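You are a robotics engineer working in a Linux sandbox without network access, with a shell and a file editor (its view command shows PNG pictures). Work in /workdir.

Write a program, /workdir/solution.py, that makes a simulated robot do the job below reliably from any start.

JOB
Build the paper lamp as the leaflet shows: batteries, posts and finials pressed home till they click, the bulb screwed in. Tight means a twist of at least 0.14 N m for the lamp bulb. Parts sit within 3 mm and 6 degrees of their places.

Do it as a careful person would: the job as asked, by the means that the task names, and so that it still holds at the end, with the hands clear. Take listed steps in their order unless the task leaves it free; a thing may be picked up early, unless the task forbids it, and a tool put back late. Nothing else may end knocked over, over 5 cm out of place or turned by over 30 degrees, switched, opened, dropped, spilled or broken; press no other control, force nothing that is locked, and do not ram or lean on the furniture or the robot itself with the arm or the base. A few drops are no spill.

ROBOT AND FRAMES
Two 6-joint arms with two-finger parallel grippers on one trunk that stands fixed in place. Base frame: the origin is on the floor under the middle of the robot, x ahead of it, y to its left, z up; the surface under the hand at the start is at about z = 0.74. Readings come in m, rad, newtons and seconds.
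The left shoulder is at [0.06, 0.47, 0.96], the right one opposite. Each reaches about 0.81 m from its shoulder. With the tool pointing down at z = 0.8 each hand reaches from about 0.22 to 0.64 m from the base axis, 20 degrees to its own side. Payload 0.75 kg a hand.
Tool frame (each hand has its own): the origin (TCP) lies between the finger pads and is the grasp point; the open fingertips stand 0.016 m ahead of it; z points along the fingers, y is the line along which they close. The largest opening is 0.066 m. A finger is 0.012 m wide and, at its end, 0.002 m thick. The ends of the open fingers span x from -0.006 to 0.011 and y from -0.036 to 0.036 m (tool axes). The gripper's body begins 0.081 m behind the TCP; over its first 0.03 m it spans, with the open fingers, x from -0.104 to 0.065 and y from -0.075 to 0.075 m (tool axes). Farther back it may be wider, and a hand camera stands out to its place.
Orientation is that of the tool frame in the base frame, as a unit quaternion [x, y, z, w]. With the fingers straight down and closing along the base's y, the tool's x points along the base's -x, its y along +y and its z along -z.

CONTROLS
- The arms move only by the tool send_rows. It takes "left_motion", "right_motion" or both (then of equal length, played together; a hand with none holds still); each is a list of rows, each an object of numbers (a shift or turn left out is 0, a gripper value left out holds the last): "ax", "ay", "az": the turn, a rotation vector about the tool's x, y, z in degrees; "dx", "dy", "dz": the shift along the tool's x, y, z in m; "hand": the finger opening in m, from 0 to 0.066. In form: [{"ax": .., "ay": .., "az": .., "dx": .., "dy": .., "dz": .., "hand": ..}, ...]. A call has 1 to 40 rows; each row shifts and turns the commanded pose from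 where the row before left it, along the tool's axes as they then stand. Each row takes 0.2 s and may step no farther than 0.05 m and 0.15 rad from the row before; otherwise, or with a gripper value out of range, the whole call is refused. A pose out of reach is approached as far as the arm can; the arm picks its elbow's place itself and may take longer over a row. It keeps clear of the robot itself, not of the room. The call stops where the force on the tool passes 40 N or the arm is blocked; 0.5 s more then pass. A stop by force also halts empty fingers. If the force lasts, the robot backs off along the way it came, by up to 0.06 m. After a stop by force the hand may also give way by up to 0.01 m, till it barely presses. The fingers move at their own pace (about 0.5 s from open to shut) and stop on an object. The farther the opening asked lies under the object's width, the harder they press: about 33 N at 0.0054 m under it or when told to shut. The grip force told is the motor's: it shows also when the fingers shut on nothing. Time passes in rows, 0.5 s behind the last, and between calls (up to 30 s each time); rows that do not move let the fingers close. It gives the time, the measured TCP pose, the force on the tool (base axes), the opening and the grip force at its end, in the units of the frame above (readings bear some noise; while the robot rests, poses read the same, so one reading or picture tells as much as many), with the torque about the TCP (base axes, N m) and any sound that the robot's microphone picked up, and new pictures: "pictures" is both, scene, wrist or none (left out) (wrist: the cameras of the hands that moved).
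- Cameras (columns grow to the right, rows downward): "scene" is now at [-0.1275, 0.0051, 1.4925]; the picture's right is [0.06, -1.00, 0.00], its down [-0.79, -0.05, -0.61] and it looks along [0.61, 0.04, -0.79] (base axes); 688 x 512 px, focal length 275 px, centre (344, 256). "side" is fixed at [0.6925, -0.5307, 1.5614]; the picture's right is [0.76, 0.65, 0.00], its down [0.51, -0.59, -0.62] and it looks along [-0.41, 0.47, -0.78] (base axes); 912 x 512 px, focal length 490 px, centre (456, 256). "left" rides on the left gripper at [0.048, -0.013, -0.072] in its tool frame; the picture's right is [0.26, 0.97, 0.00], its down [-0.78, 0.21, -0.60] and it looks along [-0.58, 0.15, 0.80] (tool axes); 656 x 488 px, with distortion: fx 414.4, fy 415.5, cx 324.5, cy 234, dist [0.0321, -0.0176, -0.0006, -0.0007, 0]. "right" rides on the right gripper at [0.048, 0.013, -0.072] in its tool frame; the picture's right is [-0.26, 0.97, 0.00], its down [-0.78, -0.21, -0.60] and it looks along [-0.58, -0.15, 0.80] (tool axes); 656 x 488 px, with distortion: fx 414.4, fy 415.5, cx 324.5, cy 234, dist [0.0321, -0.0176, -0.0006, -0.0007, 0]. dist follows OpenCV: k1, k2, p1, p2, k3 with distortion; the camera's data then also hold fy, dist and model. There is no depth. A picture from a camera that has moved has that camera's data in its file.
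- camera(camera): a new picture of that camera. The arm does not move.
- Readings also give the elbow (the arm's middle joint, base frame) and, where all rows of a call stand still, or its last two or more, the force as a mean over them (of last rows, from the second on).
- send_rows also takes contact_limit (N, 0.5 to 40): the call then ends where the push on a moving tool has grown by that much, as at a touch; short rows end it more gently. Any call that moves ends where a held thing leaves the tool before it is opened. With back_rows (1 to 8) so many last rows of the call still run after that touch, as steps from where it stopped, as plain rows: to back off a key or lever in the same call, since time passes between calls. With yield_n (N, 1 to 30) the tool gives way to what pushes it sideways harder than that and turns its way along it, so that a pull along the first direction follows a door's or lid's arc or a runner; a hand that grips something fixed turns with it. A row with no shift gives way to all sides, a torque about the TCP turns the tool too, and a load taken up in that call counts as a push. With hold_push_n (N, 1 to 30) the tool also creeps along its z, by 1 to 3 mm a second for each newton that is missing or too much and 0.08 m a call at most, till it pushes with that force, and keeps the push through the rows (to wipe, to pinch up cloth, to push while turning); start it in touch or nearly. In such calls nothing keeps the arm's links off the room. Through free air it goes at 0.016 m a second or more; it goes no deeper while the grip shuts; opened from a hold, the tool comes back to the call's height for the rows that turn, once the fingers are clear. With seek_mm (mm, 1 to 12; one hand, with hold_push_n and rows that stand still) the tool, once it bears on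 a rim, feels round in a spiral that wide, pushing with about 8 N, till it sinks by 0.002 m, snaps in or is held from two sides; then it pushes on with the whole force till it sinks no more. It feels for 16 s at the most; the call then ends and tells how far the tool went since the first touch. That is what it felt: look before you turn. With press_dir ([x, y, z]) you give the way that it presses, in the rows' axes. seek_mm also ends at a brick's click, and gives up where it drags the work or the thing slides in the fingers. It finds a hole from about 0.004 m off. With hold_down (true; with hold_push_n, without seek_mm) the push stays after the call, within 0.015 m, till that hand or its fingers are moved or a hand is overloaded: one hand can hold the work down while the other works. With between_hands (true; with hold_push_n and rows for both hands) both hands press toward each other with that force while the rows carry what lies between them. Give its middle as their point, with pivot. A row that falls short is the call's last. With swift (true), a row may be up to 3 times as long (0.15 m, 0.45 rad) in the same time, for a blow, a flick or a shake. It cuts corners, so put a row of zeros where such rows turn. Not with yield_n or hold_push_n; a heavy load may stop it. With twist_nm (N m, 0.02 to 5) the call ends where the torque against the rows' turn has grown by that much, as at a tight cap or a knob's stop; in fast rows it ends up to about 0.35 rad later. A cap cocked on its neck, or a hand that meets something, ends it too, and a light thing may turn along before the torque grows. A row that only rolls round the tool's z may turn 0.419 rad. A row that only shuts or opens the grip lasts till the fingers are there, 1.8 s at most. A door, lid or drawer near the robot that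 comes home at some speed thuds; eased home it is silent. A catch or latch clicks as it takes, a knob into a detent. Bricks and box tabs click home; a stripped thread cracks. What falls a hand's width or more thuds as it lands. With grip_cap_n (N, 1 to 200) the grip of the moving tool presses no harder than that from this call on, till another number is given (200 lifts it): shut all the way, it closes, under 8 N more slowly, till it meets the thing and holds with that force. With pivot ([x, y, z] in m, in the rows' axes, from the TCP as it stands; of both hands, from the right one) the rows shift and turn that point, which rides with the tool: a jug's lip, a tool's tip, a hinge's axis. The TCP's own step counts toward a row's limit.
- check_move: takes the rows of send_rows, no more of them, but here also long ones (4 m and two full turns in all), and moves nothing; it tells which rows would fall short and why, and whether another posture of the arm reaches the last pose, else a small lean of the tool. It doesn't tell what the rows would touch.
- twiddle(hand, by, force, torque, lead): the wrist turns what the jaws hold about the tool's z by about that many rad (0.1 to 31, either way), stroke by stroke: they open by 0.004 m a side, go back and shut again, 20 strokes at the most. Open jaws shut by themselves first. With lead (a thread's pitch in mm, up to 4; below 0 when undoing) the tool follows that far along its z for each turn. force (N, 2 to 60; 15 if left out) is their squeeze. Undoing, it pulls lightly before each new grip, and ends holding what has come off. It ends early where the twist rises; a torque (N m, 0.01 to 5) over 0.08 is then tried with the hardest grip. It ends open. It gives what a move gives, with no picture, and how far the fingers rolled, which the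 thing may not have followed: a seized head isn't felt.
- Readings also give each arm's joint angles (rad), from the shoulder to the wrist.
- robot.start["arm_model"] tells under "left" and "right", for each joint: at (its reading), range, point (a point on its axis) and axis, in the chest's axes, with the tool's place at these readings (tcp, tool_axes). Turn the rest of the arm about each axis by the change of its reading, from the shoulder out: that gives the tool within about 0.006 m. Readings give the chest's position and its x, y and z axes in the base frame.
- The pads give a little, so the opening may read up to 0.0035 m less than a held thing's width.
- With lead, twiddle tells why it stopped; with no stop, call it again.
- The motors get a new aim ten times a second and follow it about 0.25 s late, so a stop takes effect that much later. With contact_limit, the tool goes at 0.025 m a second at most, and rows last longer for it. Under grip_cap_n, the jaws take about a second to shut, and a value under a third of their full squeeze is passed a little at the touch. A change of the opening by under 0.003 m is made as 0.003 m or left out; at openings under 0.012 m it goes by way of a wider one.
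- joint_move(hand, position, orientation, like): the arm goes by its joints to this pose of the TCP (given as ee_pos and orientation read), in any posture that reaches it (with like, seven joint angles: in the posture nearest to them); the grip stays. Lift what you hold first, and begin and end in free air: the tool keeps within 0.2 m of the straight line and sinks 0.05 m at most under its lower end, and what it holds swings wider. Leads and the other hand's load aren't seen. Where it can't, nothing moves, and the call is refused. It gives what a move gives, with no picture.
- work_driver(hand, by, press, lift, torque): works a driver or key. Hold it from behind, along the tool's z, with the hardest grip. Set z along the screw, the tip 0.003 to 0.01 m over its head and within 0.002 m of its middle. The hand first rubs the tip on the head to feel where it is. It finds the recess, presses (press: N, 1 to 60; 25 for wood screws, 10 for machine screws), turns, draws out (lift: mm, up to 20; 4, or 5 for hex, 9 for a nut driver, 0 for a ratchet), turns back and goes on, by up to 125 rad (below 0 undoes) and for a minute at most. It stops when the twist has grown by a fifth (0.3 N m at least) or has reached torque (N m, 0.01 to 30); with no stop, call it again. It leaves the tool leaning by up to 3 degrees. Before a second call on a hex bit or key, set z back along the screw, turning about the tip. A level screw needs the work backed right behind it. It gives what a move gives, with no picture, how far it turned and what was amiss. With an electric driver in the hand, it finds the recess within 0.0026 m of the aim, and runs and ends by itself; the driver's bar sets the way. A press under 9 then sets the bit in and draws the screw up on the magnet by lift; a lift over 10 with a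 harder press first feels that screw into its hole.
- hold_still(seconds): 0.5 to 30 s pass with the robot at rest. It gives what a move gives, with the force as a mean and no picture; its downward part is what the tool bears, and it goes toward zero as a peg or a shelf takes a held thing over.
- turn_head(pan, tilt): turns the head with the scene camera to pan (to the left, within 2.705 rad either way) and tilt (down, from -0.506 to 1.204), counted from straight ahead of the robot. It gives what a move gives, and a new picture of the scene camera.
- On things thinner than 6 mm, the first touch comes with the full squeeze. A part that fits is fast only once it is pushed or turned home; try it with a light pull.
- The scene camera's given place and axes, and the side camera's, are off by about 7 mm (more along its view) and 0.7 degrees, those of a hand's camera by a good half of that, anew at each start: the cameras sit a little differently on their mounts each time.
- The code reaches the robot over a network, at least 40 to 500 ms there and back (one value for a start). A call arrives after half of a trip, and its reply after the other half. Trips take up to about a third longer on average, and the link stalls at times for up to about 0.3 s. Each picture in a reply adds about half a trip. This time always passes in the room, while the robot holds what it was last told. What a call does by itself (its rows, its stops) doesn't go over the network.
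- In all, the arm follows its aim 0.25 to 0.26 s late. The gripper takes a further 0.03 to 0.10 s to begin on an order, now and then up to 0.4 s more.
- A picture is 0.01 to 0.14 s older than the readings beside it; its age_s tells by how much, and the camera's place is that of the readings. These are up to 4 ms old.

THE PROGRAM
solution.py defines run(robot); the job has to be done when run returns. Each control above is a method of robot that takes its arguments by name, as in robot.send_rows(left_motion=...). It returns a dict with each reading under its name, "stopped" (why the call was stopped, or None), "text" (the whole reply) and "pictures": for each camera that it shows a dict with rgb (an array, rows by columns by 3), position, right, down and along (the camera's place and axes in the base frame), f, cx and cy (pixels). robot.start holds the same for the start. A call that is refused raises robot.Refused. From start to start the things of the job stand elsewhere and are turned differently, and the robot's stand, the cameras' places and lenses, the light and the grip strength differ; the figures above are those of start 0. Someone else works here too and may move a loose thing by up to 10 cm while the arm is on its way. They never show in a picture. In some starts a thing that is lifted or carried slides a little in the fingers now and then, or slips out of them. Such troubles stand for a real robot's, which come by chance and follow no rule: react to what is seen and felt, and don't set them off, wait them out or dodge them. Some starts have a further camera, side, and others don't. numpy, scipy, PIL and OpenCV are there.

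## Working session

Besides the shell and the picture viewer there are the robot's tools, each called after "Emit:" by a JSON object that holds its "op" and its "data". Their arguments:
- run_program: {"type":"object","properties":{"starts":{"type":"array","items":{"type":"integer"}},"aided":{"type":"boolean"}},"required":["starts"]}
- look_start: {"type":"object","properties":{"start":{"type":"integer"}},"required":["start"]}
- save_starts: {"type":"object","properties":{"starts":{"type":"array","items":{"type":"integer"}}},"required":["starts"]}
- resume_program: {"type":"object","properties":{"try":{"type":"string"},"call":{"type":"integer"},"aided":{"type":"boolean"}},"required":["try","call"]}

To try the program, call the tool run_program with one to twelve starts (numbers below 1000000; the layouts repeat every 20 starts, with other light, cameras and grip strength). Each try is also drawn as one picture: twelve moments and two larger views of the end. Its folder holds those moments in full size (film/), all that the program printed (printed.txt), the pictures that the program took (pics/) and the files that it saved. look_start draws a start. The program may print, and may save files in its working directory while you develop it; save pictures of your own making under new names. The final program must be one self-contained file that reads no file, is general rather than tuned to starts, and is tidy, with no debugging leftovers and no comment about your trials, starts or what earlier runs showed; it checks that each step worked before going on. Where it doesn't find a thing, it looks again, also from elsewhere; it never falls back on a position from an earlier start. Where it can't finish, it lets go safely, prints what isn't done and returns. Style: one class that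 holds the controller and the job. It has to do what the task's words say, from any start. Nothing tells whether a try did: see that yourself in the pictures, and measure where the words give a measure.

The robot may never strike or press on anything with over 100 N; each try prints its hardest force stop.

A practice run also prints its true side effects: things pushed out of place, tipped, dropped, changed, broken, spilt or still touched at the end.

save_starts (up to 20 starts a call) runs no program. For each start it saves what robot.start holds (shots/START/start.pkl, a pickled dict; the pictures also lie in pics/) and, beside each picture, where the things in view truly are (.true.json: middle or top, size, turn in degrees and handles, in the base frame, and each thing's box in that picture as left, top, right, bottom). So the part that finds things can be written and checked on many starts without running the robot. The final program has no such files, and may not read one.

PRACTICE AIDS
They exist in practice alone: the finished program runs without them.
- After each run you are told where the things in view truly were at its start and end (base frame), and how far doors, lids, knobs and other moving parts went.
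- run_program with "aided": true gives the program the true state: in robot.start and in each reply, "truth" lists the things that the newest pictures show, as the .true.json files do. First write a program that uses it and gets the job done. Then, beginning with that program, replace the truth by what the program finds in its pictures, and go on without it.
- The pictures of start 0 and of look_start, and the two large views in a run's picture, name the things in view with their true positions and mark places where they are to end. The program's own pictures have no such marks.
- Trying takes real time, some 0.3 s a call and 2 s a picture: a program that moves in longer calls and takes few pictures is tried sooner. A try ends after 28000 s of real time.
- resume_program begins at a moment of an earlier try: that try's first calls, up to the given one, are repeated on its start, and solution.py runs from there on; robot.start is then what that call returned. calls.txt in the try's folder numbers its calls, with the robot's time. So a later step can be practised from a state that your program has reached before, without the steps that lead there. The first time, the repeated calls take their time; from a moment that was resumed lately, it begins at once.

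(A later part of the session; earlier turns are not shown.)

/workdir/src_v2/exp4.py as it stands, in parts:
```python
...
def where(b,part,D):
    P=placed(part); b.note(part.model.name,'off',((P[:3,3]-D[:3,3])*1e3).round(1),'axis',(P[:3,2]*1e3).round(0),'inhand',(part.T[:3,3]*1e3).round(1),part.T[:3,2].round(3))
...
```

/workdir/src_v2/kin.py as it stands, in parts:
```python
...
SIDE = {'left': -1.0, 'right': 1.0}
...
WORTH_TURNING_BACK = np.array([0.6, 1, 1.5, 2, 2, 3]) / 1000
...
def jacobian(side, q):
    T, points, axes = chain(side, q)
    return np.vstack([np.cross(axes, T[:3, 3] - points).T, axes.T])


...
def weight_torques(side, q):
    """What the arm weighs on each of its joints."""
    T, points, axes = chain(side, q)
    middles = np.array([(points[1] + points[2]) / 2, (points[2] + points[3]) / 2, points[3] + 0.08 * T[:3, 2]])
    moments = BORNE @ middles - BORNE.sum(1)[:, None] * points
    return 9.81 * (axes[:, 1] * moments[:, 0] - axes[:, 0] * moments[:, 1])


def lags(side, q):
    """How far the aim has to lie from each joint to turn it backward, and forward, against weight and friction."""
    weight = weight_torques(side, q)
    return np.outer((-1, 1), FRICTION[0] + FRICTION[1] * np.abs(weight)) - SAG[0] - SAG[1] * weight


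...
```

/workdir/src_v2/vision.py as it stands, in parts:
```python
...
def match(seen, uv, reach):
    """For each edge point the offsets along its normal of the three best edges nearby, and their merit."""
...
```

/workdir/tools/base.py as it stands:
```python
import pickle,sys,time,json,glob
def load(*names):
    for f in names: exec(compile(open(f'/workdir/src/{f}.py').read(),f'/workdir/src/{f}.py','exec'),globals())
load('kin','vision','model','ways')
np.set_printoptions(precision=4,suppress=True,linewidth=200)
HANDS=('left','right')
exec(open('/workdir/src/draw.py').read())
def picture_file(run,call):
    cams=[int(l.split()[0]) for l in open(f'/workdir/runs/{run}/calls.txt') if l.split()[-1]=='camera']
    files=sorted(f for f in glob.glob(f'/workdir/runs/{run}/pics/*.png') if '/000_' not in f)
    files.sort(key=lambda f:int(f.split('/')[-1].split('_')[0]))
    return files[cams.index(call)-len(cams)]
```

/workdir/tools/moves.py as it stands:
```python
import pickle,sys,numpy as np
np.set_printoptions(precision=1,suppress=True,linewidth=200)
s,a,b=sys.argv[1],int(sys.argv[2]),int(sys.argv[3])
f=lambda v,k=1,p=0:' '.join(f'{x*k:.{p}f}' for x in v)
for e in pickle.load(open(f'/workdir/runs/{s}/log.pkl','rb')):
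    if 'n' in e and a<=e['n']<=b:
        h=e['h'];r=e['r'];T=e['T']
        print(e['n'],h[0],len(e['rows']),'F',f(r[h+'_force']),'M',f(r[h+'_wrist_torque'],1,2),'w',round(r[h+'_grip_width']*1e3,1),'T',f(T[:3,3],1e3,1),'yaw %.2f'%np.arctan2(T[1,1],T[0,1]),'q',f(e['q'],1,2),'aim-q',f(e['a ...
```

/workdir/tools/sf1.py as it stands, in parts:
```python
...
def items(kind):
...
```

```bash
cd /workdir && awk -F'[][ ]' '$2>=871 && $2<=930' runs/017_start139/dev.txt | grep -E " see |rival|observer|base share" | cut -c1-220; python3 tools/moves.py 017_start139 872 930 | cut -c1-150; sed -n 1,40p tools/zoom.py
```

```text
[871 1408] see 225 r [0.1, -0.1, -0.1, 0.3, 0.2, -0.4] 0.81/298 finial 0.70/51 [-0.1, -0.6, 0.0, 2.9, 0.8, -0.1]
[871 1408] rival 0.7018 51.15 0.6423 51.3 [ 0.1  0.1  0.   9.7 -0.8  0.1]
[876 1420] see 226 l [-0.4, 0.4, -0.2, 0.8, -0.4, -0.5] r [-0.1, -0.3, 0.1, 0.3, -0.2, -0.1] 0.83/748 finial 0.78/80 [0.0, -0.1, -0.0, 5.8, 0.3, 0.0]
[876 1420] base share 0 0
[879 1422] see 227 l [-0.0, 0.2, -0.1, 0.4, 0.1, -0.2] r [0.2, 0.0, 0.0, -0.2, 0.2, -0.1] 0.85/744 finial 0.82/81 [-0.0, -0.0, -0.0, 0.5, 0.3, 0.0]
[882 1426] see 228 l [-0.1, 0.1, -0.0, 0.3, 0.1, -0.1] r [0.0, 0.1, -0.1, -0.1, -0.1, -0.1] 0.83/738 finial 0.84/79 [-0.0, 0.1, -0.0, 0.8, 0.4, -0.0]
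[886 1430] see 229 l [-0.1, 0.0, -0.0, 0.1, -0.1, -0.1] r [-0.0, -0.0, 0.0, -0.2, 0.1, 0.0] 0.85/734 finial 0.82/80 [0.0, 0.2, 0.0, 11.7, 0.1, 0.2]
[890 1433] see 230 l [-0.1, 0.1, -0.0, 0.1, -0.1, -0.2] r [0.1, 0.1, 0.0, -0.1, 0.1, 0.3] 0.76/649 finial 0.14/46 [0.0, 0.1, 0.1, -0.4, -0.0, 0.0]
[890 1433] rival 0.1386 46.59 0.2075 69.86 [-0.  -2.3  2.9 -4.7  0.  -0. ]
[890 1433] rival 0.1386 46.59 0.2069 70.39 [ -0.   -3.7   3.2 -12.4   0.   -0. ]
[893 1435] see 231 l [0.1, 0.0, -0.0, 0.1, -0.0, -0.3] r [0.0, -0.2, -0.1, 0.3, -0.1, -0.1] 0.74/780 finial 0.09/75 [0.0, 0.2, 0.4, 1.1, 0.0, 0.0]
[893 1435] rival 0.08542 75.82 0.1816 64.43 [-0.  -1.7  5.1 -8.9  0.  -0. ]
[893 1435] rival 0.08542 75.82 0.2692 64.09 [ -0.   -1.    6.2 166.3  -0.    0.3]
[896 1438] see 232 l [-0.1, 0.0, -0.1, 0.1, -0.0, -0.1] r [-0.0, 0.1, 0.1, -0.1, -0.1, -0.1] 0.75/744 finial 0.11/75 [-0.0, 0.0, 0.1, -1.2, 0.1, -0.0]
[896 1438] rival 0.1078 75.96 0.1909 67.58 [ 0.  -0.6  4.4 -5.4 -0.1  0. ]
[896 1438] rival 0.1078 75.96 0.2578 66.57 [ -0.   -0.4   6.3 242.8  -0.1   0.5]
[899 1442] see 233 l [0.0, -0.1, 0.0, 0.2, 0.1, -0.2] r [0.1, -0.0, -0.1, -0.2, -0.2, -0.0] 0.75/717 finial 0.09/73 [0.0, 0.1, 0.7, 3.6, 0.3, 0.0]
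[899 1442] rival 0.08852 73.41 0.189 71.5 [-0.  -1.2  1.5 -0.5 -0.3 -0. ]
[899 1442] rival 0.08852 73.41 0.1669 72.38 [-0.  -0.9  1.5  6.  -0.3  0. ]
[903 1445] see 234 l [0.0, 0.0, 0.0, -0.0, 0.0, -0.2] r [0.0, -0.0, 0.1, -0.1, 0.1, 0.3] 0.74/682 finial 0.14/68 [-0.0, 0.1, 0.7, -1.2, -0.5, -0.0]
[903 1445] rival 0.1419 68.43 0.2111 66.46 [ 0.  -2.1  1.1  3.1  0.5  0. ]
[903 1445] rival 0.1419 68.43 0.2361 66.61 [ 0.  -3.   1.3 -6.4  0.5  0. ]
[906 1447] see 235 l [0.0, 0.0, 0.0, 0.1, 0.0, -0.2] r [0.0, -0.1, -0.0, 0.1, -0.1, -0.1] 0.77/764 finial 0.17/76 [-0.0, 0.2, 0.3, 5.9, -0.3, 0.0]
[906 1447] rival 0.1697 76.65 0.1737 64.35 [ 0.  -1.8  3.2 -8.8  0.3 -0. ]
[906 1447] rival 0.1697 76.65 0.2636 65.02 [ 0.  -2.3  4.3 96.   0.2  0.2]
[909 1449] see 236 l [-0.0, 0.1, 0.0, 0.1, 0.0, -0.1] r [0.1, 0.1, 0.0, -0.2, 0.0, -0.1] 0.76/731 finial 0.16/75 [-0.0, 0.2, 0.0, 2.9, -0.1, 0.0]
[909 1449] rival 0.1622 75.66 0.2036 66.8 [ 0.  -1.   2.7 -6.2  0.1 -0. ]
[909 1449] rival 0.1622 75.66 0.2415 63.35 [  0.   -1.3   3.9 113.1   0.1   0.2]
[912 1453] see 237 l [-0.0, -0.0, -0.1, 0.2, 0.0, -0.1] r [0.0, -0.0, -0.1, -0.0, -0.1, -0.0] 0.77/719 finial 0.21/72 [-0.0, 0.2, 0.0, 1.7, 0.0, 0.0]
[912 1453] rival 0.2139 72.23 0.2209 70.84 [ 0.  -3.3  1.  -6.1  0.  -0. ]
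[912 1453] rival 0.2139 72.23 0.2253 69.96 [ 0.  -3.4  1.  -3.3  0.  -0. ]
[916 1457] see 238 l [-0.1, 0.1, -0.0, 0.0, 0.0, -0.2] r [0.1, 0.1, 0.1, -0.0, 0.1, 0.1] 0.76/671 finial 0.23/65 [-0.0, 0.3, -0.1, 3.5, -0.1, -0.0]
[916 1457] rival 0.2302 65.69 0.2751 66.87 [ 0.  -4.   1.1 -8.4  0.1 -0. ]
[916 1457] rival 0.2302 65.69 0.2568 67.62 [  0.   -4.7   1.3 -24.1   0.1  -0. ]
[919 1459] see 239 l [0.1, 0.0, -0.0, 0.1, 0.0, -0.2] r [-0.0, -0.1, -0.1, 0.2, -0.0, -0.2] 0.76/766 finial 0.22/74 [0.0, 0.0, 0.1, 5.4, 0.1, 0.0]
[919 1459] rival 0.2208 74.25 0.2752 72.99 [  0.   -4.5   1.2 -15.6  -0.1  -0. ]
[919 1459] rival 0.2208 74.25 0.2276 71.81 [ -0.   -5.1   1.4 -88.7  -0.1  -0.1]
[922 1462] see 240 l [-0.0, 0.0, -0.0, 0.0, 0.0, -0.2] r [-0.1, 0.0, -0.0, -0.1, -0.0, -0.1] 0.76/739 finial 0.22/73 [-0.0, 0.0, -0.0, 3.1, 0.1, 0.0]
[922 1462] rival 0.2152 73.66 0.2223 67.11 [ 0.  -1.9  3.  -3.6 -0.1 -0. ]
[922 1462] rival 0.2152 73.66 0.2123 63.83 [ -0.   -2.8   4.4 110.1  -0.1   0.2]
[925 1465] see 241 l [-0.1, 0.0, -0.1, 0.2, 0.0, -0.0] r [0.2, 0.2, -0.0, -0.3, -0.1, 0.0] 0.76/707 finial 0.22/71 [-0.0, 0.1, -0.0, 3.9, 0.1, 0.0]
[925 1465] rival 0.2183 71.67 0.2563 72.54 [  0.   -3.8   1.  -17.1  -0.1  -0. ]
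[925 1465] rival 0.2183 71.67 0.2176 68.94 [   0.    -4.4    1.4 -111.9   -0.1   -0.2]
[929 1469] see 242 l [0.0, -0.0, 0.0, 0.1, 0.0, -0.1] r [-0.1, -0.1, 0.0, -0.2, 0.1, 0.2] 0.77/637 finial 0.26/65 [-0.0, 0.3, -0.1, 4.3, 0.0, -0.0]
[929 1469] rival 0.257 65.11 0.185 66.65 [ 0.  -3.3  1.  -4.2  0.   0. ]
[929 1469] rival 0.257 65.11 0.2019 66.35 [  0.   -5.2   1.5 -38.6   0.   -0. ]
872 r 33 F 3 4 6 M -0.26 0.21 -0.08 w 17.0 T 46.1 -37.7 237.9 yaw 2.18 q 0.97 0.75 0.88 -0.36 0.79 0.48 aim-q -4 8 -11 -14 -8 15 
873 r 1 F 13 19 1 M -0.04 0.02 -0.02 w 17.0 T 43.4 -36.8 234.0 yaw 2.19 q 0.97 0.75 0.89 -0.36 0.79 0.48 aim-q -3 -31 -16 -4 -2 2 
874 l 15 F -15 8 -3 M 0.23 0.16 -0.06 w 66.0 T 30.6 57.5 247.7 yaw 0.17 q 0.47 0.43 1.27 0.47 1.31 -0.91 aim-q -3 -6 -15 7 -2 -3 
877 r 5 F 1 2 6 M -0.20 0.22 -0.10 w 17.0 T 47.4 -38.7 224.4 yaw 2.20 q 0.96 0.74 0.93 -0.35 0.74 0.47 aim-q -8 13 -22 -5 4 3 
880 r 13 F 1 3 6 M -0.28 0.25 -0.12 w 17.0 T 48.5 -39.1 210.1 yaw 2.21 q 0.95 0.75 0.96 -0.35 0.70 0.47 aim-q -7 16 -21 -11 2 11 
883 r 6 F 12 15 11 M -0.24 0.02 -0.08 w 17.0 T 46.9 -40.0 210.0 yaw 2.22 q 0.95 0.75 0.97 -0.35 0.70 0.46 aim-q -1 19 -10 11 14 5 
884 r 1 F 16 20 4 M -0.15 0.07 -0.11 w 17.0 T 45.0 -40.2 209.9 yaw 2.22 q 0.95 0.74 0.98 -0.34 0.69 0.46 aim-q -1 -15 -11 -0 2 7 
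887 r 6 F 6 8 14 M -0.25 0.08 -0.11 w 15.8 T 38.9 -43.3 197.9 yaw 2.22 q 0.96 0.74 1.01 -0.33 0.70 0.46 aim-q -3 35 -13 7 9 0 
888 r 1 F 14 17 2 M 0.22 -0.12 0.07 w 15.8 T 37.9 -43.2 198.1 yaw 2.22 q 0.96 0.73 1.02 -0.33 0.70 0.46 aim-q -2 -17 -8 9 4 1 
891 r 5 F -0 -0 -8 M 0.24 -0.21 0.08 w 15.8 T 34.2 -43.3 224.6 yaw 2.23 q 0.96 0.70 0.98 -0.31 0.75 0.42 aim-q -6 -34 -24 -1 -4 5 
894 r 5 F -15 -19 -2 M -0.25 0.06 -0.11 w 15.8 T 46.2 -41.0 220.4 yaw 2.24 q 0.95 0.74 0.93 -0.29 0.75 0.39 aim-q -8 18 -40 -6 -3 5 
897 r 12 F 3 6 10 M -0.30 0.32 -0.13 w 15.8 T 49.1 -40.4 208.5 yaw 2.25 q 0.94 0.75 0.96 -0.30 0.70 0.39 aim-q -8 18 -26 -0 2 6 
900 r 6 F 5 4 8 M -0.07 0.00 -0.02 w 15.8 T 44.4 -42.8 201.4 yaw 2.25 q 0.95 0.75 0.98 -0.30 0.70 0.39 aim-q -3 18 -21 5 8 4 
901 r 1 F 14 16 1 M 0.28 -0.28 0.05 w 15.8 T 43.7 -43.6 200.9 yaw 2.26 q 0.95 0.74 0.99 -0.30 0.70 0.38 aim-q -0 -18 -7 4 -0 5 
904 r 4 F 1 2 -8 M 0.22 -0.20 0.04 w 15.8 T 40.0 -43.3 224.0 yaw 2.26 q 0.95 0.71 0.97 -0.28 0.74 0.36 aim-q -5 -31 -35 -2 5 3 
907 r 4 F -15 -20 -4 M 0.27 -0.27 0.02 w 15.8 T 47.7 -40.0 222.3 yaw 2.27 q 0.94 0.74 0.93 -0.25 0.74 0.33 aim-q -8 17 -35 -1 3 7 
910 r 13 F 7 11 10 M -0.30 0.23 -0.04 w 15.8 T 50.4 -39.8 208.8 yaw 2.28 q 0.93 0.76 0.95 -0.24 0.70 0.32 aim-q -6 16 -17 -8 -0 11 
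913 r 6 F -1 -3 5 M 0.22 -0.26 0.06 w 15.8 T 45.2 -42.0 204.0 yaw 2.28 q 0.93 0.75 0.96 -0.23 0.72 0.31 aim-q -3 18 -9 -7 -5 10 
914 r 1 F 10 11 0 M 0.25 -0.22 0.08 w 15.8 T 44.0 -43.5 201.3 yaw 2.29 q 0.93 0.75 0.97 -0.23 0.72 0.31 aim-q -0 -18 -13 4 1 2 
917 r 4 F 7 11 -4 M -0.22 0.23 -0.04 w 15.8 T 39.6 -42.0 222.9 yaw 2.29 q 0.94 0.72 0.95 -0.22 0.76 0.29 aim-q -7 -36 -26 -3 -4 3 
920 r 4 F -16 -19 -3 M -0.18 0.06 -0.05 w 15.8 T 48.2 -40.2 220.7 yaw 2.30 q 0.93 0.75 0.92 -0.20 0.74 0.27 aim-q -6 14 -36 -10 2 11 
923 r 12 F 2 5 7 M -0.27 0.33 -0.05 w 15.8 T 48.3 -42.4 206.8 yaw 2.31 q 0.92 0.75 0.96 -0.20 0.71 0.26 aim-q -6 18 -24 -8 1 13 
926 r 6 F 10 12 9 M -0.19 0.05 -0.04 w 15.8 T 45.4 -45.5 199.8 yaw 2.31 q 0.92 0.75 0.97 -0.20 0.72 0.25 aim-q -1 15 -12 3 4 5 
927 r 1 F 15 18 2 M 0.34 -0.26 0.02 w 15.8 T 45.0 -45.8 199.8 yaw 2.31 q 0.92 0.75 0.98 -0.20 0.72 0.25 aim-q -0 -18 -6 3 3 0 
930 r 4 F 5 7 -5 M 0.18 -0.14 0.03 w 15.8 T 42.0 -44.8 225.2 yaw 2.32 q 0.93 0.72 0.95 -0.19 0.75 0.24 aim-q -5 -33 -28 -4 2 5 
exec(open('/workdir/tools/base.py').read())
# zoom on the focus part: args run:shot:hand:kindname[:index]
run_items=sys.argv[3:]; S=float(sys.argv[2]); ims=[];labs=[]
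for a in run_items:
    run,shot,h,name=a.split(':')[:4]; L=[e for e in pickle.load(open(f'/workdir/runs/{run}/log.pkl','rb')) if e.get('shot')==int(shot)][0]
    v=[v for v in L['views'] if v['h'][0]==h][0]
    tools=[T for n,T in v['bodies'] if n=='gripper']
    T=min([T for n,T in v['bodies'] if n==name],key=lambda T:min(np.linalg.norm(apply(T,globals()[name.upper()].heart)-G[:3,3]) for G in tools))
    z=float(a.split(':')[4]) if len(a.split(':'))>4 else 0.005
    p=apply(inverse(v['C']),apply(T,(0,0,z))); uv=p[:2]/p[2]*415+[324,233.5]
    im=cv2.imread(f"/workdir/runs/{run}/see{int(shot):03d}_{v['h']}.jpg")[::-1,::-1].copy(); r=int(1.5*S*1e-3*415/p[2])
    c=cv2.resize(cv2.getRectSubPix(im,(r,r),tuple(map(float,1.5*uv))),(380,380),interpolation=cv2.INTER_CUBIC)
    up=v['C'][2,:2]; 
    ims.append(c[::-1,::-1].copy() if up[1]>0 else c); labs.append(a[9:]+f' {p[2]:.2f}')
sheet(ims,int(sys.argv[1]),labels=labs)
```

```bash
cd /workdir && R=017_start139; python3 tools/zoom.py 4 80 $R:227:l:finial $R:228:l:finial $R:229:l:finial $R:230:l:finial $R:227:r:finial $R:228:r:finial $R:229:r:finial $R:230:r:finial $R:232:l:finial $R:232:r:finial $R:233:l:finial $R:234:l:finial
```

```text
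(no output)
```

View /workdir/v/a.png

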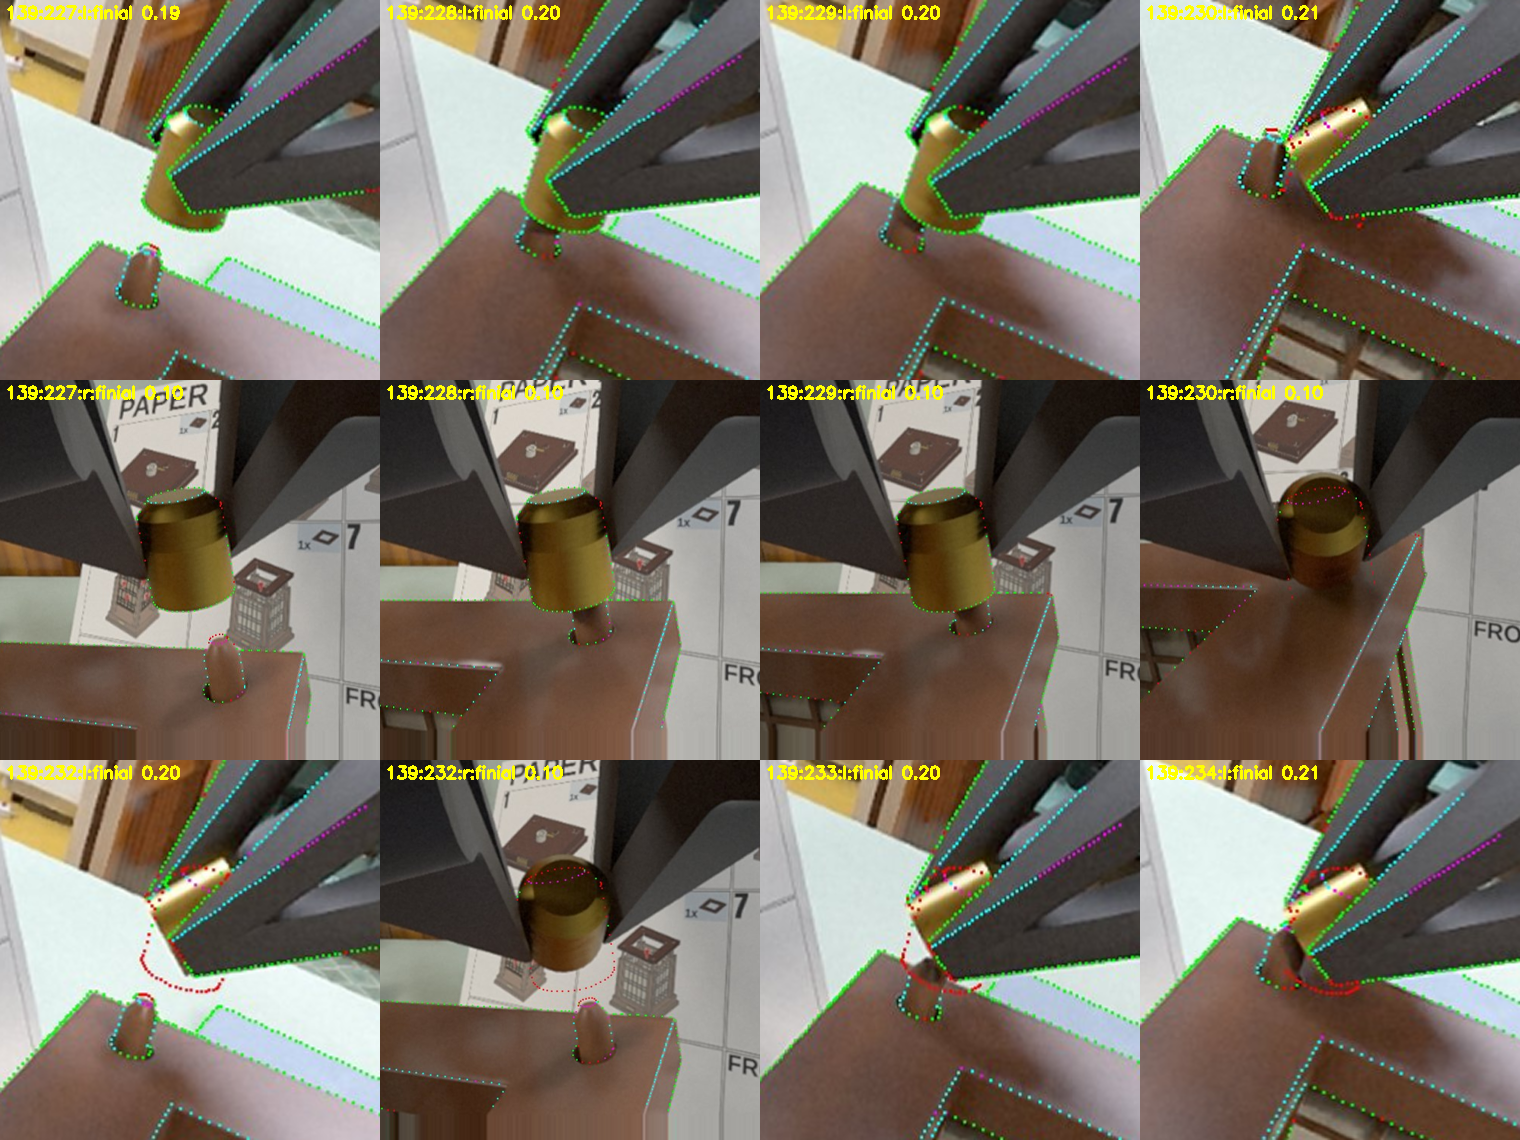

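```bash
cd /workdir && cat > tools/threads.py <<'E'
import sys,glob,re,numpy as np,collections
# sequence: hover misfit, descent misfit, outcome
ent=dict(battery=20,bulb=14.5,post=16,frame=24,finial=12,roof=8)
res=collections.defaultdict(list)
for d in sorted(glob.glob(f'/workdir/runs/{sys.argv[1]}_*')):
    ev=[]
    for l in open(d+'/dev.txt'):
        m=re.match(r'\[(\d+) \d+\] misfit (\w+) \[([^\]]*)\] \[([^\]]*)\]',l)
        if m:
            e=('m',int(m[1]),m[2],np.array(m[3].split(),float))
            if not(ev and ev[-1][0]=='m' and ev[-1][1]==e[1]): ev.append(e)
        elif 'STEP put_in' in l or 'RETRY' in l or 'pressed' in l or 'DONE' in l: ev.append((l.split()[2],))
    for i,e in enumerate(ev):
        if e[0] in('STEP','RETRY') and i+3<len(ev) and ev[i+1][0]=='m' and ev[i+2][0]=='m':
            nxt=[x[0] for x in ev[i+3:] if x[0] in('RETRY','DONE','STEP')][:1]
            res[ev[i+1][2]].append((d[-3:],ev[i+1][1],e[0],ev[i+1][3],ev[i+2][3],nxt==['RETRY']))
for k,v in res.items():
    v=[x for x in v if x[2]=='STEP']
    h=np.array([np.hypot(*x[3][:2]) for x in v]); g=np.array([np.hypot(*x[4][:2]) for x in v])
    print(k,len(v),'hover',np.percentile(h,[50,80,95]).round(1),'down',np.percentile(g,[50,80,95]).round(1),'retry',sum(x[5] for x in v))
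    if k in sys.argv[2:]:
        for x in v: print('   ',x[0],x[1],x[3],x[4],'RETRY'*x[5])
E
python3 tools/threads.py 017 finial panel
```

```text
battery 21 hover [1.3 2.3 2.9] down [0.8 2.  3.5] retry 5
bulb 10 hover [2.  2.7 3.7] down [0.8 2.1 3.3] retry 0
post 40 hover [1.8 2.8 3.7] down [0.8 1.5 3.9] retry 5
panel 40 hover [2.1 3.  3.5] down [1.8 2.3 2.9] retry 6
    101 397 [ -1.2   2.  166.4] [ -1.4   1.6 147.6] 
    101 442 [ -1.6   0.4 168.7] [  0.7  -1.3 150.4] 
    101 486 [ -0.   -3.  166.2] [ -1.3  -2.  149.8] RETRY
    101 588 [ -0.4  -0.4 165.4] [ -1.9  -1.7 150.1] RETRY
    122 506 [  2.5   2.1 166.6] [  1.7   2.3 149.9] 
    122 559 [  1.2   0.8 168.2] [ 5.000e-01 -1.000e-01  1.466e+02] 
    122 605 [ -1.2   1.1 165.3] [ -0.9   0.3 148.8] 
    122 661 [1.000e-01 7.000e-01 1.674e+02] [  1.2   2.  151.9] 
    123 673 [  1.9   0.9 169.4] [  1.4   0.8 152.9] 
    123 746 [ -0.   -0.3 164.2] [  0.5   0.9 147.5] 
    123 792 [  2.1  -0.5 162.2] [  1.2  -1.1 144.3] 
    123 842 [ -2.6   0.3 161.5] [ -1.1  -0.7 144.5] 
    124 461 [ -0.7  -1.3 166. ] [  1.8  -1.4 150.5] 
    124 506 [ -1.2  -2.1 166.4] [ -0.8  -2.1 149.7] 
    124 552 [ -0.2  -0.5 166.4] [  1.1  -0.6 147. ] 
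    124 597 [ -1.7   2.7 164.7] [ -2.2  -0.3 151. ] 
    126 488 [ -0.4   3.  170.9] [ -0.6   2.2 152.3] 
    126 557 [  0.4  -1.6 166.1] [  1.5  -0.3 150.3] 
    126 607 [  0.    0.7 167.6] [ -0.4  -0.2 147.4] 
    126 652 [ -1.9  -0.9 168.8] [ -1.5  -0.7 149.3] 
    130 453 [  0.7   1.5 168.2] [3.000e-01 1.000e-01 1.491e+02] 
    130 519 [  0.7  -0.5 170. ] [  0.7   0.7 148.8] 
    130 571 [  1.2   0.4 164.6] [  1.7   1.6 151.9] 
    130 646 [  0.7   1.5 169.6] [  0.5   1.7 148.8] 
    132 611 [ 1.000e-01 -1.500e+00  1.635e+02] [ -0.4  -2.2 148. ] 
    132 670 [  1.6  -2.2 166.1] [  2.5  -0.6 152.1] 
    132 720 [  1.8  -2.3 161.9] [  2.4   0.7 152. ] 
    132 776 [ -1.4   1.4 167.2] [ -0.8   0.7 148.1] 
    135 435 [  2.7   4.2 167.3] [  0.8   1.5 148.5] 
    135 484 [  0.7   3.4 154.7] [ -0.7   3.4 152.6] RETRY
    135 552 [ -1.    3.  163.3] [ -1.5   1.5 151.5] 
    135 606 [ -1.9   2.3 164.9] [ -0.6   1.7 148.2] RETRY
    135 694 [ -2.3   2.5 168. ] [ -0.4   2.2 148. ] RETRY
    135 766 [ -1.2   2.2 168.1] [ -0.3   1.3 146.8] RETRY
    135 823 [  1.7   3.9 164.6] [  0.2   2.3 150. ] 
    139 474 [ -3.    0.4 164.9] [ -1.9  -2.2 148.8] 
    139 570 [ -1.5   0.8 169.4] [ -0.2   0.9 150.5] 
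    139 627 [-1.000e-01  1.400e+00  1.676e+02] [  1.    3.  147.6] 
    139 684 [ -2.4   1.4 166.5] [ -1.4  -0.6 147.6] 
    139 731 [ -1.6  -1.9 168.5] [-1.000e-01 -1.400e+00  1.492e+02] 
frame 9 hover [1.4 3.1 4.6] down [0.9 1.8 3.2] retry 0
finial 40 hover [1.8 3.5 5.3] down [0.9 1.8 4.1] retry 10
    101 703 [-3.5  0.2 17.4] [ 0.1 -0.3  1.6] 
    101 734 [ 2.1  0.7 19.9] [0.1 0.2 5. ] 
    101 770 [ 1.   2.9 19.8] [0.1 0.5 4.5] 
    101 804 [-3.2 -3.1 18.8] [-0.9 -1.   5.4] 
    122 749 [ 0.8 -0.5 19.5] [ 0.7 -0.1  4.2] 
    122 780 [ 1.8 -0.5 19.5] [-0.1 -0.8  4.6] 
    122 811 [ 0.7 -0.1 18.5] [0.3 0.6 5.7] 
    122 862 [-0.9  0.  19.8] [ 0.1 -0.6  4.6] 
    123 929 [ 0.1 -1.1 16.2] [-0.8 -0.5  1.3] 
    123 962 [ 1.3 -1.1 16.2] [ 3.1  1.1 11.2] RETRY
    123 1020 [ 0.9 -2.6 12.6] [-0.7 -0.4  1.4] 
    123 1051 [ 0.8  0.1 17.5] [ 1.2  0.9 12.4] RETRY
    123 1123 [-0.2 -1.5 18.5] [ 1.  -0.5 12.4] RETRY
    123 1216 [ 1.1  0.6 19.3] [1.1 0.6 8.5] 
    124 684 [-0.8  0.2 18.4] [0.  0.5 2. ] 
    124 716 [-0.4  0.7 20.5] [-0.  -0.4  2.5] 
    124 746 [ 0.2 -0.8 18.4] [-0.4 -0.2  1.4] 
    124 777 [-0.8  1.6 17.4] [0.1 0.5 4.1] 
    126 746 [-0.1  0.3 22.8] [ 0.7 -0.5  5.4] 
    126 780 [-0.5 -2.9 19.9] [-0.3 -0.4  5.7] 
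    126 814 [-1.2 -1.  20.7] [0.5 1.2 8. ] 
    126 851 [-0.  -0.8 19.2] [-0.3 -0.5  6.2] 
    130 746 [-0.3  1.1 22.4] [0.3 0.1 6.8] 
    130 791 [-0.4  3.2 20.8] [ 1.9  3.6 10.7] RETRY
    130 841 [-0.   2.3 19.3] [0.4 1.5 8.2] 
    130 878 [ 2.  -0.8 25.3] [ 1.7 -0.3  3.6] 
    132 865 [ 0.5 -0.4 18. ] [ 0.4 -0.2  1.3] 
    132 897 [ 1.7  0.8 19.7] [ 3.2  3.2 10.8] RETRY
    132 959 [ 0.5 -1.1 18.5] [-0.5 -0.5  1.9] 
    132 990 [-2.1  0.  18.8] [-0.7  0.6  4.2] 
    135 900 [ 1.8  1.7 18.9] [ 0.6 -0.2  2.3] 
    135 932 [-4.1  3.2 18.8] [-0.4  1.   2.2] 
    135 964 [-3.   4.4 14.4] [-2.8  2.1 10.6] RETRY
    135 1045 [-0.4  5.3 19. ] [-2.3  4.1 12.5] RETRY
    139 809 [-3.7 -2.  19.2] [-1.2 -0.6  9. ] 
    139 879 [-3.9 -3.  25.4] [-2.9 -2.2 11.2] RETRY
    139 953 [-3.  -1.7 19.4] [-2.  -0.3 13.4] RETRY
    139 1054 [-2.5 -5.7 23.4] [-1.1 -2.5 11.7] RETRY
    139 1144 [ 0.1  1.2 21.1] [ 1.5 -0.6 11.7] 
    139 1181 [ 0.3 -1.1 24.7] [-0.4  0.3 10.6] 
roof 9 hover [1.2 2.3 3.6] down [1.6 2.1 2.4] retry 1
```

```bash
cd /workdir && cat > tools/lagdata.py <<'E'
exec(open('/workdir/src/kin.py').read())
import pickle,glob,sys
np.set_printoptions(precision=1,suppress=True,linewidth=220)
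rows=[]
for d in sorted(glob.glob('/workdir/runs/017_*')):
    L=pickle.load(open(d+'/log.pkl','rb'))
    for e in L:
        if 'n' not in e or not e['play'] or not e['play']['free'] or e['r']['stopped']: continue
        p=np.vstack([e['q0'],e['play']['path']]); side=SIDE[e['h']]
        # last commanded direction and run length in it
        way=np.zeros(6); run=np.zeros(6); reached=p[0].copy()
        for q in p[1:]:
            st=q-reached; going=(np.abs(st)>WORTH_TURNING_BACK)|(st*way>0)
            nw=np.where(going,np.sign(st),way); run=np.where(going,np.where(nw==way,run,0)+np.abs(st),run); way=nw; reached=np.where(going,q,reached)
        lo,hi=lags(side,e['q'])
        rest=not e['rows'][-1]
        speed=np.abs(p[-1]-p[-2])
        rows.append(dict(s=d[-3:],h=e['h'],n=e['n'],way=way,run=run,moved=e['q']-e['q0'],res=e['aim0']-e['q']-np.where(way>0,hi,lo),err=e['q']-reached,rest=rest,q=e['q'],w=weight_torques(side,e['q']),speed=speed,learnt=e['play']['learnt'],width=e['r'][e['h']+'_grip_width'],nrows=len(e['rows'])))
pickle.dump(rows,open('/tmp/lagrows.pkl','wb'))
R=[r for r in rows if r['rest']]
print(len(rows),len(R))
for j in range(6):
    print('joint',j)
    for key in sorted({(r['s'],r['h']) for r in R}):
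        out=[]
        for s in(-1,1):
            x=np.array([r['res'][j] for r in R if (r['s'],r['h'])==key and r['way'][j]==s and r['moved'][j]*s>0.002])*1e3
            out.append('%5.1f ±%4.1f (%3d)'%(np.median(x),1.48*np.median(np.abs(x-np.median(x))),len(x)) if len(x) else '      -          ')
        print('  ',key[0],key[1][0],*out) if j in(0,1,2,4) else None
E
python3 tools/lagdata.py | paste - - | head -60
```

```text
2578 1309	joint 0
   101 l  -0.4 ± 2.2 (  2)  -1.6 ± 1.0 (  7)	   101 r  -1.7 ± 3.0 ( 44)  -0.6 ± 1.6 ( 20)
   122 l  -0.6 ± 1.6 ( 14)   0.7 ± 1.8 ( 28)	   122 r  -1.2 ± 2.1 ( 11)  -0.7 ± 1.3 ( 28)
   123 l  -0.5 ± 1.9 ( 28)  -2.3 ± 1.7 ( 44)	   123 r   0.9 ± 1.1 ( 18)   1.0 ± 2.9 ( 30)
   124 l  -0.9 ± 1.1 (  4)   0.1 ± 1.0 ( 12)	   124 r  -0.2 ± 1.3 ( 31)  -1.2 ± 1.6 ( 20)
   126 l   0.2 ± 1.1 ( 17)   0.7 ± 2.0 ( 37)	   126 r   0.2 ± 1.3 ( 10)   1.8 ± 1.3 ( 13)
   130 l   1.2 ± 0.6 ( 21)   1.4 ± 2.0 ( 26)	   130 r   0.8 ± 1.4 (  8)  -0.8 ± 1.4 ( 14)
   132 l   1.4 ± 2.2 ( 16)   1.2 ± 0.8 ( 10)	   132 r  -5.2 ± 2.0 ( 32)   0.7 ± 3.6 ( 34)
   135 l   2.0 ± 0.0 (  1)   2.0 ± 2.0 ( 11)	   135 r   3.6 ± 2.0 ( 24)   2.8 ± 3.1 ( 61)
   137 l   0.6 ± 0.5 (  5)   1.7 ± 2.1 (  9)	   137 r  -2.5 ± 1.9 ( 42)   0.0 ± 3.6 (  9)
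   139 l  -1.8 ± 1.8 ( 22)  -1.3 ± 2.2 ( 59)	   139 r  -3.5 ± 2.4 ( 25)  -1.2 ± 2.8 ( 11)
joint 1	   101 l   1.5 ± 0.3 (  5)  -4.9 ± 3.0 (  6)
   101 r   3.8 ± 4.0 ( 10)   3.6 ± 3.4 ( 59)	   122 l  -0.1 ± 4.5 (  6)   1.3 ± 3.9 ( 34)
   122 r   4.9 ± 3.4 (  7)   3.1 ± 3.6 ( 32)	   123 l   0.8 ± 3.9 ( 13)   5.1 ±13.0 ( 54)
   123 r   2.5 ± 3.5 ( 19)  -1.6 ± 3.7 ( 35)	   124 l  -3.8 ± 0.7 (  5)  -3.7 ± 4.0 ( 14)
   124 r   2.9 ± 4.1 ( 22)  -1.5 ± 3.6 ( 42)	   126 l   1.7 ± 2.7 ( 18)  -3.0 ± 4.3 ( 54)
   126 r   0.3 ± 4.2 (  6)   7.0 ± 1.9 ( 20)	   130 l   8.0 ± 4.9 ( 12)   1.6 ± 2.8 ( 38)
   130 r  -2.4 ± 5.7 (  7)  -2.8 ± 2.2 ( 16)	   132 l   5.1 ± 2.7 (  4)   1.2 ± 3.0 ( 20)
   132 r  -4.5 ±12.4 ( 23)  -2.6 ± 7.0 ( 42)	   135 l   5.5 ± 2.8 (  2)   0.3 ± 2.3 ( 10)
   135 r   2.4 ± 1.9 ( 10)   0.6 ± 4.5 ( 79)	   137 l  -4.6 ± 0.0 (  1)  -1.0 ± 4.0 ( 16)
   137 r  -9.4 ± 3.5 ( 30)  -1.0 ± 8.3 ( 15)	   139 l   2.5 ± 4.8 ( 10)   1.5 ± 5.0 ( 69)
   139 r   5.8 ± 2.2 (  4)  10.3 ± 5.5 ( 32)	joint 2
   101 l  -0.4 ± 2.4 (  2)   5.6 ± 3.7 (  8)	   101 r  -9.5 ± 6.3 ( 33)  -7.2 ± 5.5 ( 29)
   122 l  -5.7 ± 6.9 ( 23)   2.5 ± 6.2 ( 16)	   122 r  -1.9 ± 3.7 ( 16)  -1.5 ± 7.0 ( 25)
   123 l   1.9 ± 6.0 ( 37)   3.2 ± 5.7 ( 39)	   123 r  -6.6 ± 6.8 ( 21)  -1.5 ± 7.6 ( 32)
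   124 l   8.0 ± 5.0 (  3)   3.7 ± 4.3 ( 16)	   124 r  -2.6 ± 3.2 ( 22)  -2.9 ± 6.5 ( 34)
   126 l   2.6 ± 3.3 ( 31)   4.1 ± 6.0 ( 34)	   126 r  -4.8 ± 1.6 ( 13)   0.4 ± 7.5 ( 14)
   130 l  -1.7 ± 5.3 ( 25)  -2.0 ± 2.7 ( 30)	   130 r   6.1 ± 3.5 ( 12)   7.8 ± 4.8 ( 13)
   132 l  -2.3 ± 4.8 ( 13)  -1.9 ± 3.5 ( 12)	   132 r  15.9 ±21.5 ( 29)   8.9 ±15.9 ( 47)
   135 l  -3.2 ± 4.6 (  7)  -2.6 ± 6.5 (  7)	   135 r  -6.2 ± 8.3 ( 45)   2.8 ± 7.6 ( 47)
   137 l   5.6 ± 6.6 ( 11)  -3.7 ±10.2 (  5)	   137 r   2.2 ±12.3 ( 20)   1.0 ± 6.3 ( 31)
   139 l  -3.3 ± 7.9 ( 51)  -0.7 ± 3.2 ( 32)	   139 r  -6.1 ±15.7 ( 18)  -7.6 ± 6.9 ( 17)
joint 3	joint 4
   101 l  -1.3 ± 1.6 ( 10)       -          	   101 r   4.0 ± 4.1 ( 46)   3.5 ± 5.1 ( 18)
   122 l  -0.3 ± 5.5 ( 28)  -0.0 ± 2.2 ( 12)	   122 r   0.8 ± 6.9 ( 37)  -2.5 ± 0.0 (  1)
   123 l  -0.2 ± 4.9 ( 53)  -3.6 ± 4.5 ( 23)	   123 r   1.1 ± 3.8 ( 39)   1.4 ± 4.5 (  8)
   124 l  -0.7 ± 4.8 ( 18)  -3.9 ± 0.0 (  1)	   124 r   3.5 ± 3.9 ( 43)   1.7 ± 4.5 ( 15)
   126 l  -3.2 ± 5.2 ( 44)  -0.2 ± 3.3 ( 24)	   126 r  -1.7 ± 6.1 ( 26)  -1.8 ± 0.0 (  1)
   130 l  -0.9 ± 4.7 ( 49)   0.5 ± 5.4 (  2)	   130 r  -2.8 ± 2.9 ( 25)       -          
   132 l   0.5 ± 2.1 ( 17)   2.7 ± 8.1 (  7)	   132 r  -0.5 ± 5.4 ( 61)  -5.9 ±10.7 ( 13)
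   135 l   2.0 ± 5.5 ( 12)   0.9 ± 1.2 (  2)	   135 r  -1.3 ± 6.5 ( 59)   2.1 ± 3.6 ( 30)
   137 l   2.1 ± 5.9 ( 13)  -3.6 ± 4.4 (  6)	   137 r   1.6 ± 4.0 ( 33)  -0.0 ± 3.6 ( 13)
   139 l   0.3 ± 4.2 ( 58)   1.0 ± 3.3 ( 20)	   139 r  -2.1 ± 6.5 ( 30)   4.4 ± 8.6 (  7)
joint 5	
```

```bash
cd /workdir && cat > /tmp/t2.py <<'E'
import pickle,numpy as np
np.set_printoptions(precision=2,suppress=True,linewidth=220)
rows=pickle.load(open('/tmp/lagrows.pkl','rb'))
for kind in ('rest->rest','travel->rest'):
  print(kind)
  for j in range(6):
    same=[];diff=[]
    for a,b in zip(rows,rows[1:]):
        if (a['s'],a['h'])!=(b['s'],b['h']) or b['n']-a['n']>5 or not b['rest'] or a['rest']!=(kind=='rest->rest'): continue
        if np.abs(a['q']-b['q']).max()>0.15: continue
        if a['way'][j]==0 or b['way'][j]==0 or a['moved'][j]*a['way'][j]<0.002 or b['moved'][j]*b['way'][j]<0.002: continue
        (same if a['way'][j]==b['way'][j] else diff).append((a['res'][j],b['res'][j]))
    for nm,x in(('same',same),('diff',diff)):
        x=np.array(x)*1e3
        if len(x)>8:
            x=x[(np.abs(x)<25).all(1)]
            g=np.cov(x.T); print('  j',j,nm,len(x),'mean',x.mean(0),'std',x.std(0),'slope %.2f'%(g[0,1]/g[0,0]),'corr %.2f'%np.corrcoef(x.T)[0,1],'std of diff %.1f'%np.std(x[:,1]-x[:,0]))
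E
python3 /tmp/t2.py
```

```text
rest->rest
  j 0 same 281 mean [0.08 0.12] std [3.03 2.87] slope 0.76 corr 0.80 std of diff 1.9
  j 0 diff 23 mean [-0.63 -0.16] std [1.9  1.52] slope 0.09 corr 0.11 std of diff 2.3
  j 1 same 254 mean [1.69 1.49] std [6.39 5.99] slope 0.83 corr 0.88 std of diff 3.0
  j 1 diff 64 mean [-0.38  0.92] std [6.36 5.25] slope 0.17 corr 0.20 std of diff 7.4
  j 2 same 263 mean [-1.08 -0.78] std [8.06 7.27] slope 0.74 corr 0.82 std of diff 4.6
  j 2 diff 49 mean [1.18 1.39] std [8.8  6.39] slope 0.19 corr 0.27 std of diff 9.4
  j 3 same 247 mean [3.29 2.64] std [6.71 5.88] slope 0.58 corr 0.67 std of diff 5.2
  j 3 diff 76 mean [ 1.48 -0.24] std [5.48 3.75] slope 0.27 corr 0.39 std of diff 5.3
  j 4 same 259 mean [-0.69 -0.27] std [5.66 5.07] slope 0.53 corr 0.59 std of diff 4.9
  j 4 diff 50 mean [ 0.12 -0.84] std [7.94 4.75] slope 0.17 corr 0.28 std of diff 8.0
  j 5 same 256 mean [-0.34  0.01] std [7.55 6.83] slope 0.63 corr 0.70 std of diff 5.6
  j 5 diff 61 mean [-2.42 -2.92] std [7.86 7.4 ] slope 0.43 corr 0.46 std of diff 8.0
travel->rest
  j 0 same 54 mean [0.11 0.04] std [2.63 2.85] slope 0.82 corr 0.76 std of diff 1.9
  j 0 diff 133 mean [0.49 0.46] std [2.88 2.62] slope 0.58 corr 0.63 std of diff 2.4
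  j 1 same 109 mean [1.02 0.36] std [6.02 5.35] slope 0.72 corr 0.81 std of diff 3.5
  j 1 diff 24 mean [0.3  1.64] std [5.23 4.35] slope 0.49 corr 0.59 std of diff 4.4
  j 2 same 82 mean [-0.23  0.48] std [6.91 6.62] slope 0.76 corr 0.79 std of diff 4.4
  j 2 diff 64 mean [ 0.17 -1.06] std [6.45 7.23] slope 0.72 corr 0.65 std of diff 5.8
  j 3 same 105 mean [1.2  1.54] std [5.31 5.38] slope 0.48 corr 0.47 std of diff 5.5
  j 3 diff 52 mean [3.6  2.87] std [5.34 6.4 ] slope 0.77 corr 0.64 std of diff 5.1
  j 4 same 72 mean [0.28 0.28] std [5.35 5.25] slope 0.38 corr 0.39 std of diff 5.9
  j 4 diff 48 mean [-1.02 -1.69] std [5.73 6.11] slope 0.83 corr 0.78 std of diff 3.9
  j 5 same 98 mean [-0.06  0.99] std [5.96 5.3 ] slope 0.50 corr 0.56 std of diff 5.3
  j 5 diff 34 mean [-0.56 -0.15] std [4.48 6.84] slope 0.52 corr 0.34 std of diff 6.8
```

```bash
cd /workdir && cat > /tmp/t3.py <<'E'
exec(open('/workdir/src/kin.py').read())
import pickle,glob
from scipy.optimize import minimize
np.set_printoptions(precision=2,suppress=True,linewidth=220)
seqs={}
for d in sorted(glob.glob('/workdir/runs/017_*')):
    L=pickle.load(open(d+'/log.pkl','rb'))
    for e in L:
        if 'n' not in e or not e['play']: continue
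        p=np.vstack([e['q0'],e['play']['path']]); side=SIDE[e['h']]
        way=np.zeros(6); reached=p[0].copy()
        for q in p[1:]:
            st=q-reached; going=(np.abs(st)>WORTH_TURNING_BACK)|(st*way>0)
            way=np.where(going,np.sign(st),way); reached=np.where(going,q,reached)
        lo,hi=lags(side,e['q'])
        J=jacobian(side,e['q'])[:3]
        seqs.setdefault((d[-3:],e['h']),[]).append(dict(way=way,res=e['aim0']-e['q']-np.where(way>0,hi,lo),rest=not e['rows'][-1],free=e['play']['free'] and not e['r']['stopped'],dist=np.abs(p[-1]-p[0]),J=J,moved=(e['q']-e['q0'])*way>0.001,q=e['q']))
pickle.dump(seqs,open('/tmp/seqs.pkl','wb'))
def run(g1,g2,t1,t2,k,c,clip,slow=0,pj=0,show=False):
    errs=[]
    for S in seqs.values():
        l=np.zeros((2,6)); m=np.zeros((2,6))
        for r in S:
            l=m+(l-m)*np.exp(-k*r['dist'].max()-pj*r['dist']-c)
            if not r['free']: continue
            way=r['way']; e=(r['res']-np.where(way>0,l[1],l[0]))*(way!=0)
            if r['rest']: errs.append(r['J']@(e*r['moved']))
            a,b=(g1,g2) if r['rest'] else (t1,t2)
            up=np.array([way<0,way>0]); e=np.clip(e,-clip,clip)
            l=l+e*np.where(up,a,b); m=m+slow*e*np.where(up,a,b)
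    errs=np.array(errs)*1e3; h=np.hypot(errs[:,0],errs[:,1])
    if show: print(np.percentile(h,[50,80,95]),np.percentile(np.abs(errs[:,2]),[50,80,95]))
    return h.mean()+0.3*np.abs(errs[:,2]).mean()
print('none',run(0,0,0,0,2,0,1,show=True))
print('now',run(0.3,0,0,0,2,0,1,show=True))
for a in [(0.7,0,0,0,2,0,1),(0.7,0.4,0,0,2,0,1),(0.7,0.4,0.7,0.4,2,0,1),(0.7,0.5,0.7,0.5,0.5,0,1),(0.6,0.6,0.6,0.6,0.5,0,1),(0.7,0.5,0.7,0.5,0.5,0,0.012),(0.7,0.5,0.7,0.5,2,0,1,0.1)]:
    print(a,run(*a,show=True))
r=minimize(lambda x:run(*x[:4],abs(x[4]),abs(x[5]),abs(x[6])*0.02,abs(x[7]),abs(x[8])),[0.7,0.5,0.7,0.5,1,0.02,1,0.1,0.5],method='Nelder-Mead',options=dict(maxfev=300))
print(r.x,r.fun); x=r.x; run(*x[:4],abs(x[4]),abs(x[5]),abs(x[6])*0.02,abs(x[7]),abs(x[8]),show=True)
E
python3 /tmp/t3.py
```

```text
[1.25 2.26 4.35] [1.07 3.04 8.04]
none 2.237100449387567
[1.07 1.92 3.36] [0.94 2.44 6.76]
now 1.8454074110991758
[0.92 1.69 2.94] [0.79 2.04 5.37]
(0.7, 0, 0, 0, 2, 0, 1) 1.5831623582123495
[0.89 1.62 2.76] [0.78 1.91 4.56]
(0.7, 0.4, 0, 0, 2, 0, 1) 1.509932470232639
[0.8  1.45 2.39] [0.69 1.78 4.  ]
(0.7, 0.4, 0.7, 0.4, 2, 0, 1) 1.3627337065784966
[0.78 1.39 2.16] [0.67 1.68 3.97]
(0.7, 0.5, 0.7, 0.5, 0.5, 0, 1) 1.280604205362816
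[0.8  1.4  2.22] [0.7  1.71 4.17]
(0.6, 0.6, 0.6, 0.6, 0.5, 0, 1) 1.3218672576084403
[0.78 1.43 2.34] [0.69 1.73 4.46]
(0.7, 0.5, 0.7, 0.5, 0.5, 0, 0.012) 1.3500335499310692
[0.74 1.3  2.  ] [0.63 1.55 3.56]
(0.7, 0.5, 0.7, 0.5, 2, 0, 1, 0.1) 1.1968957575925103
[ 0.78  0.53  0.63  0.52  1.83 -0.02  1.62  0.31  0.16] 1.1464580706945806
[0.72 1.27 1.97] [0.59 1.47 3.38]
```

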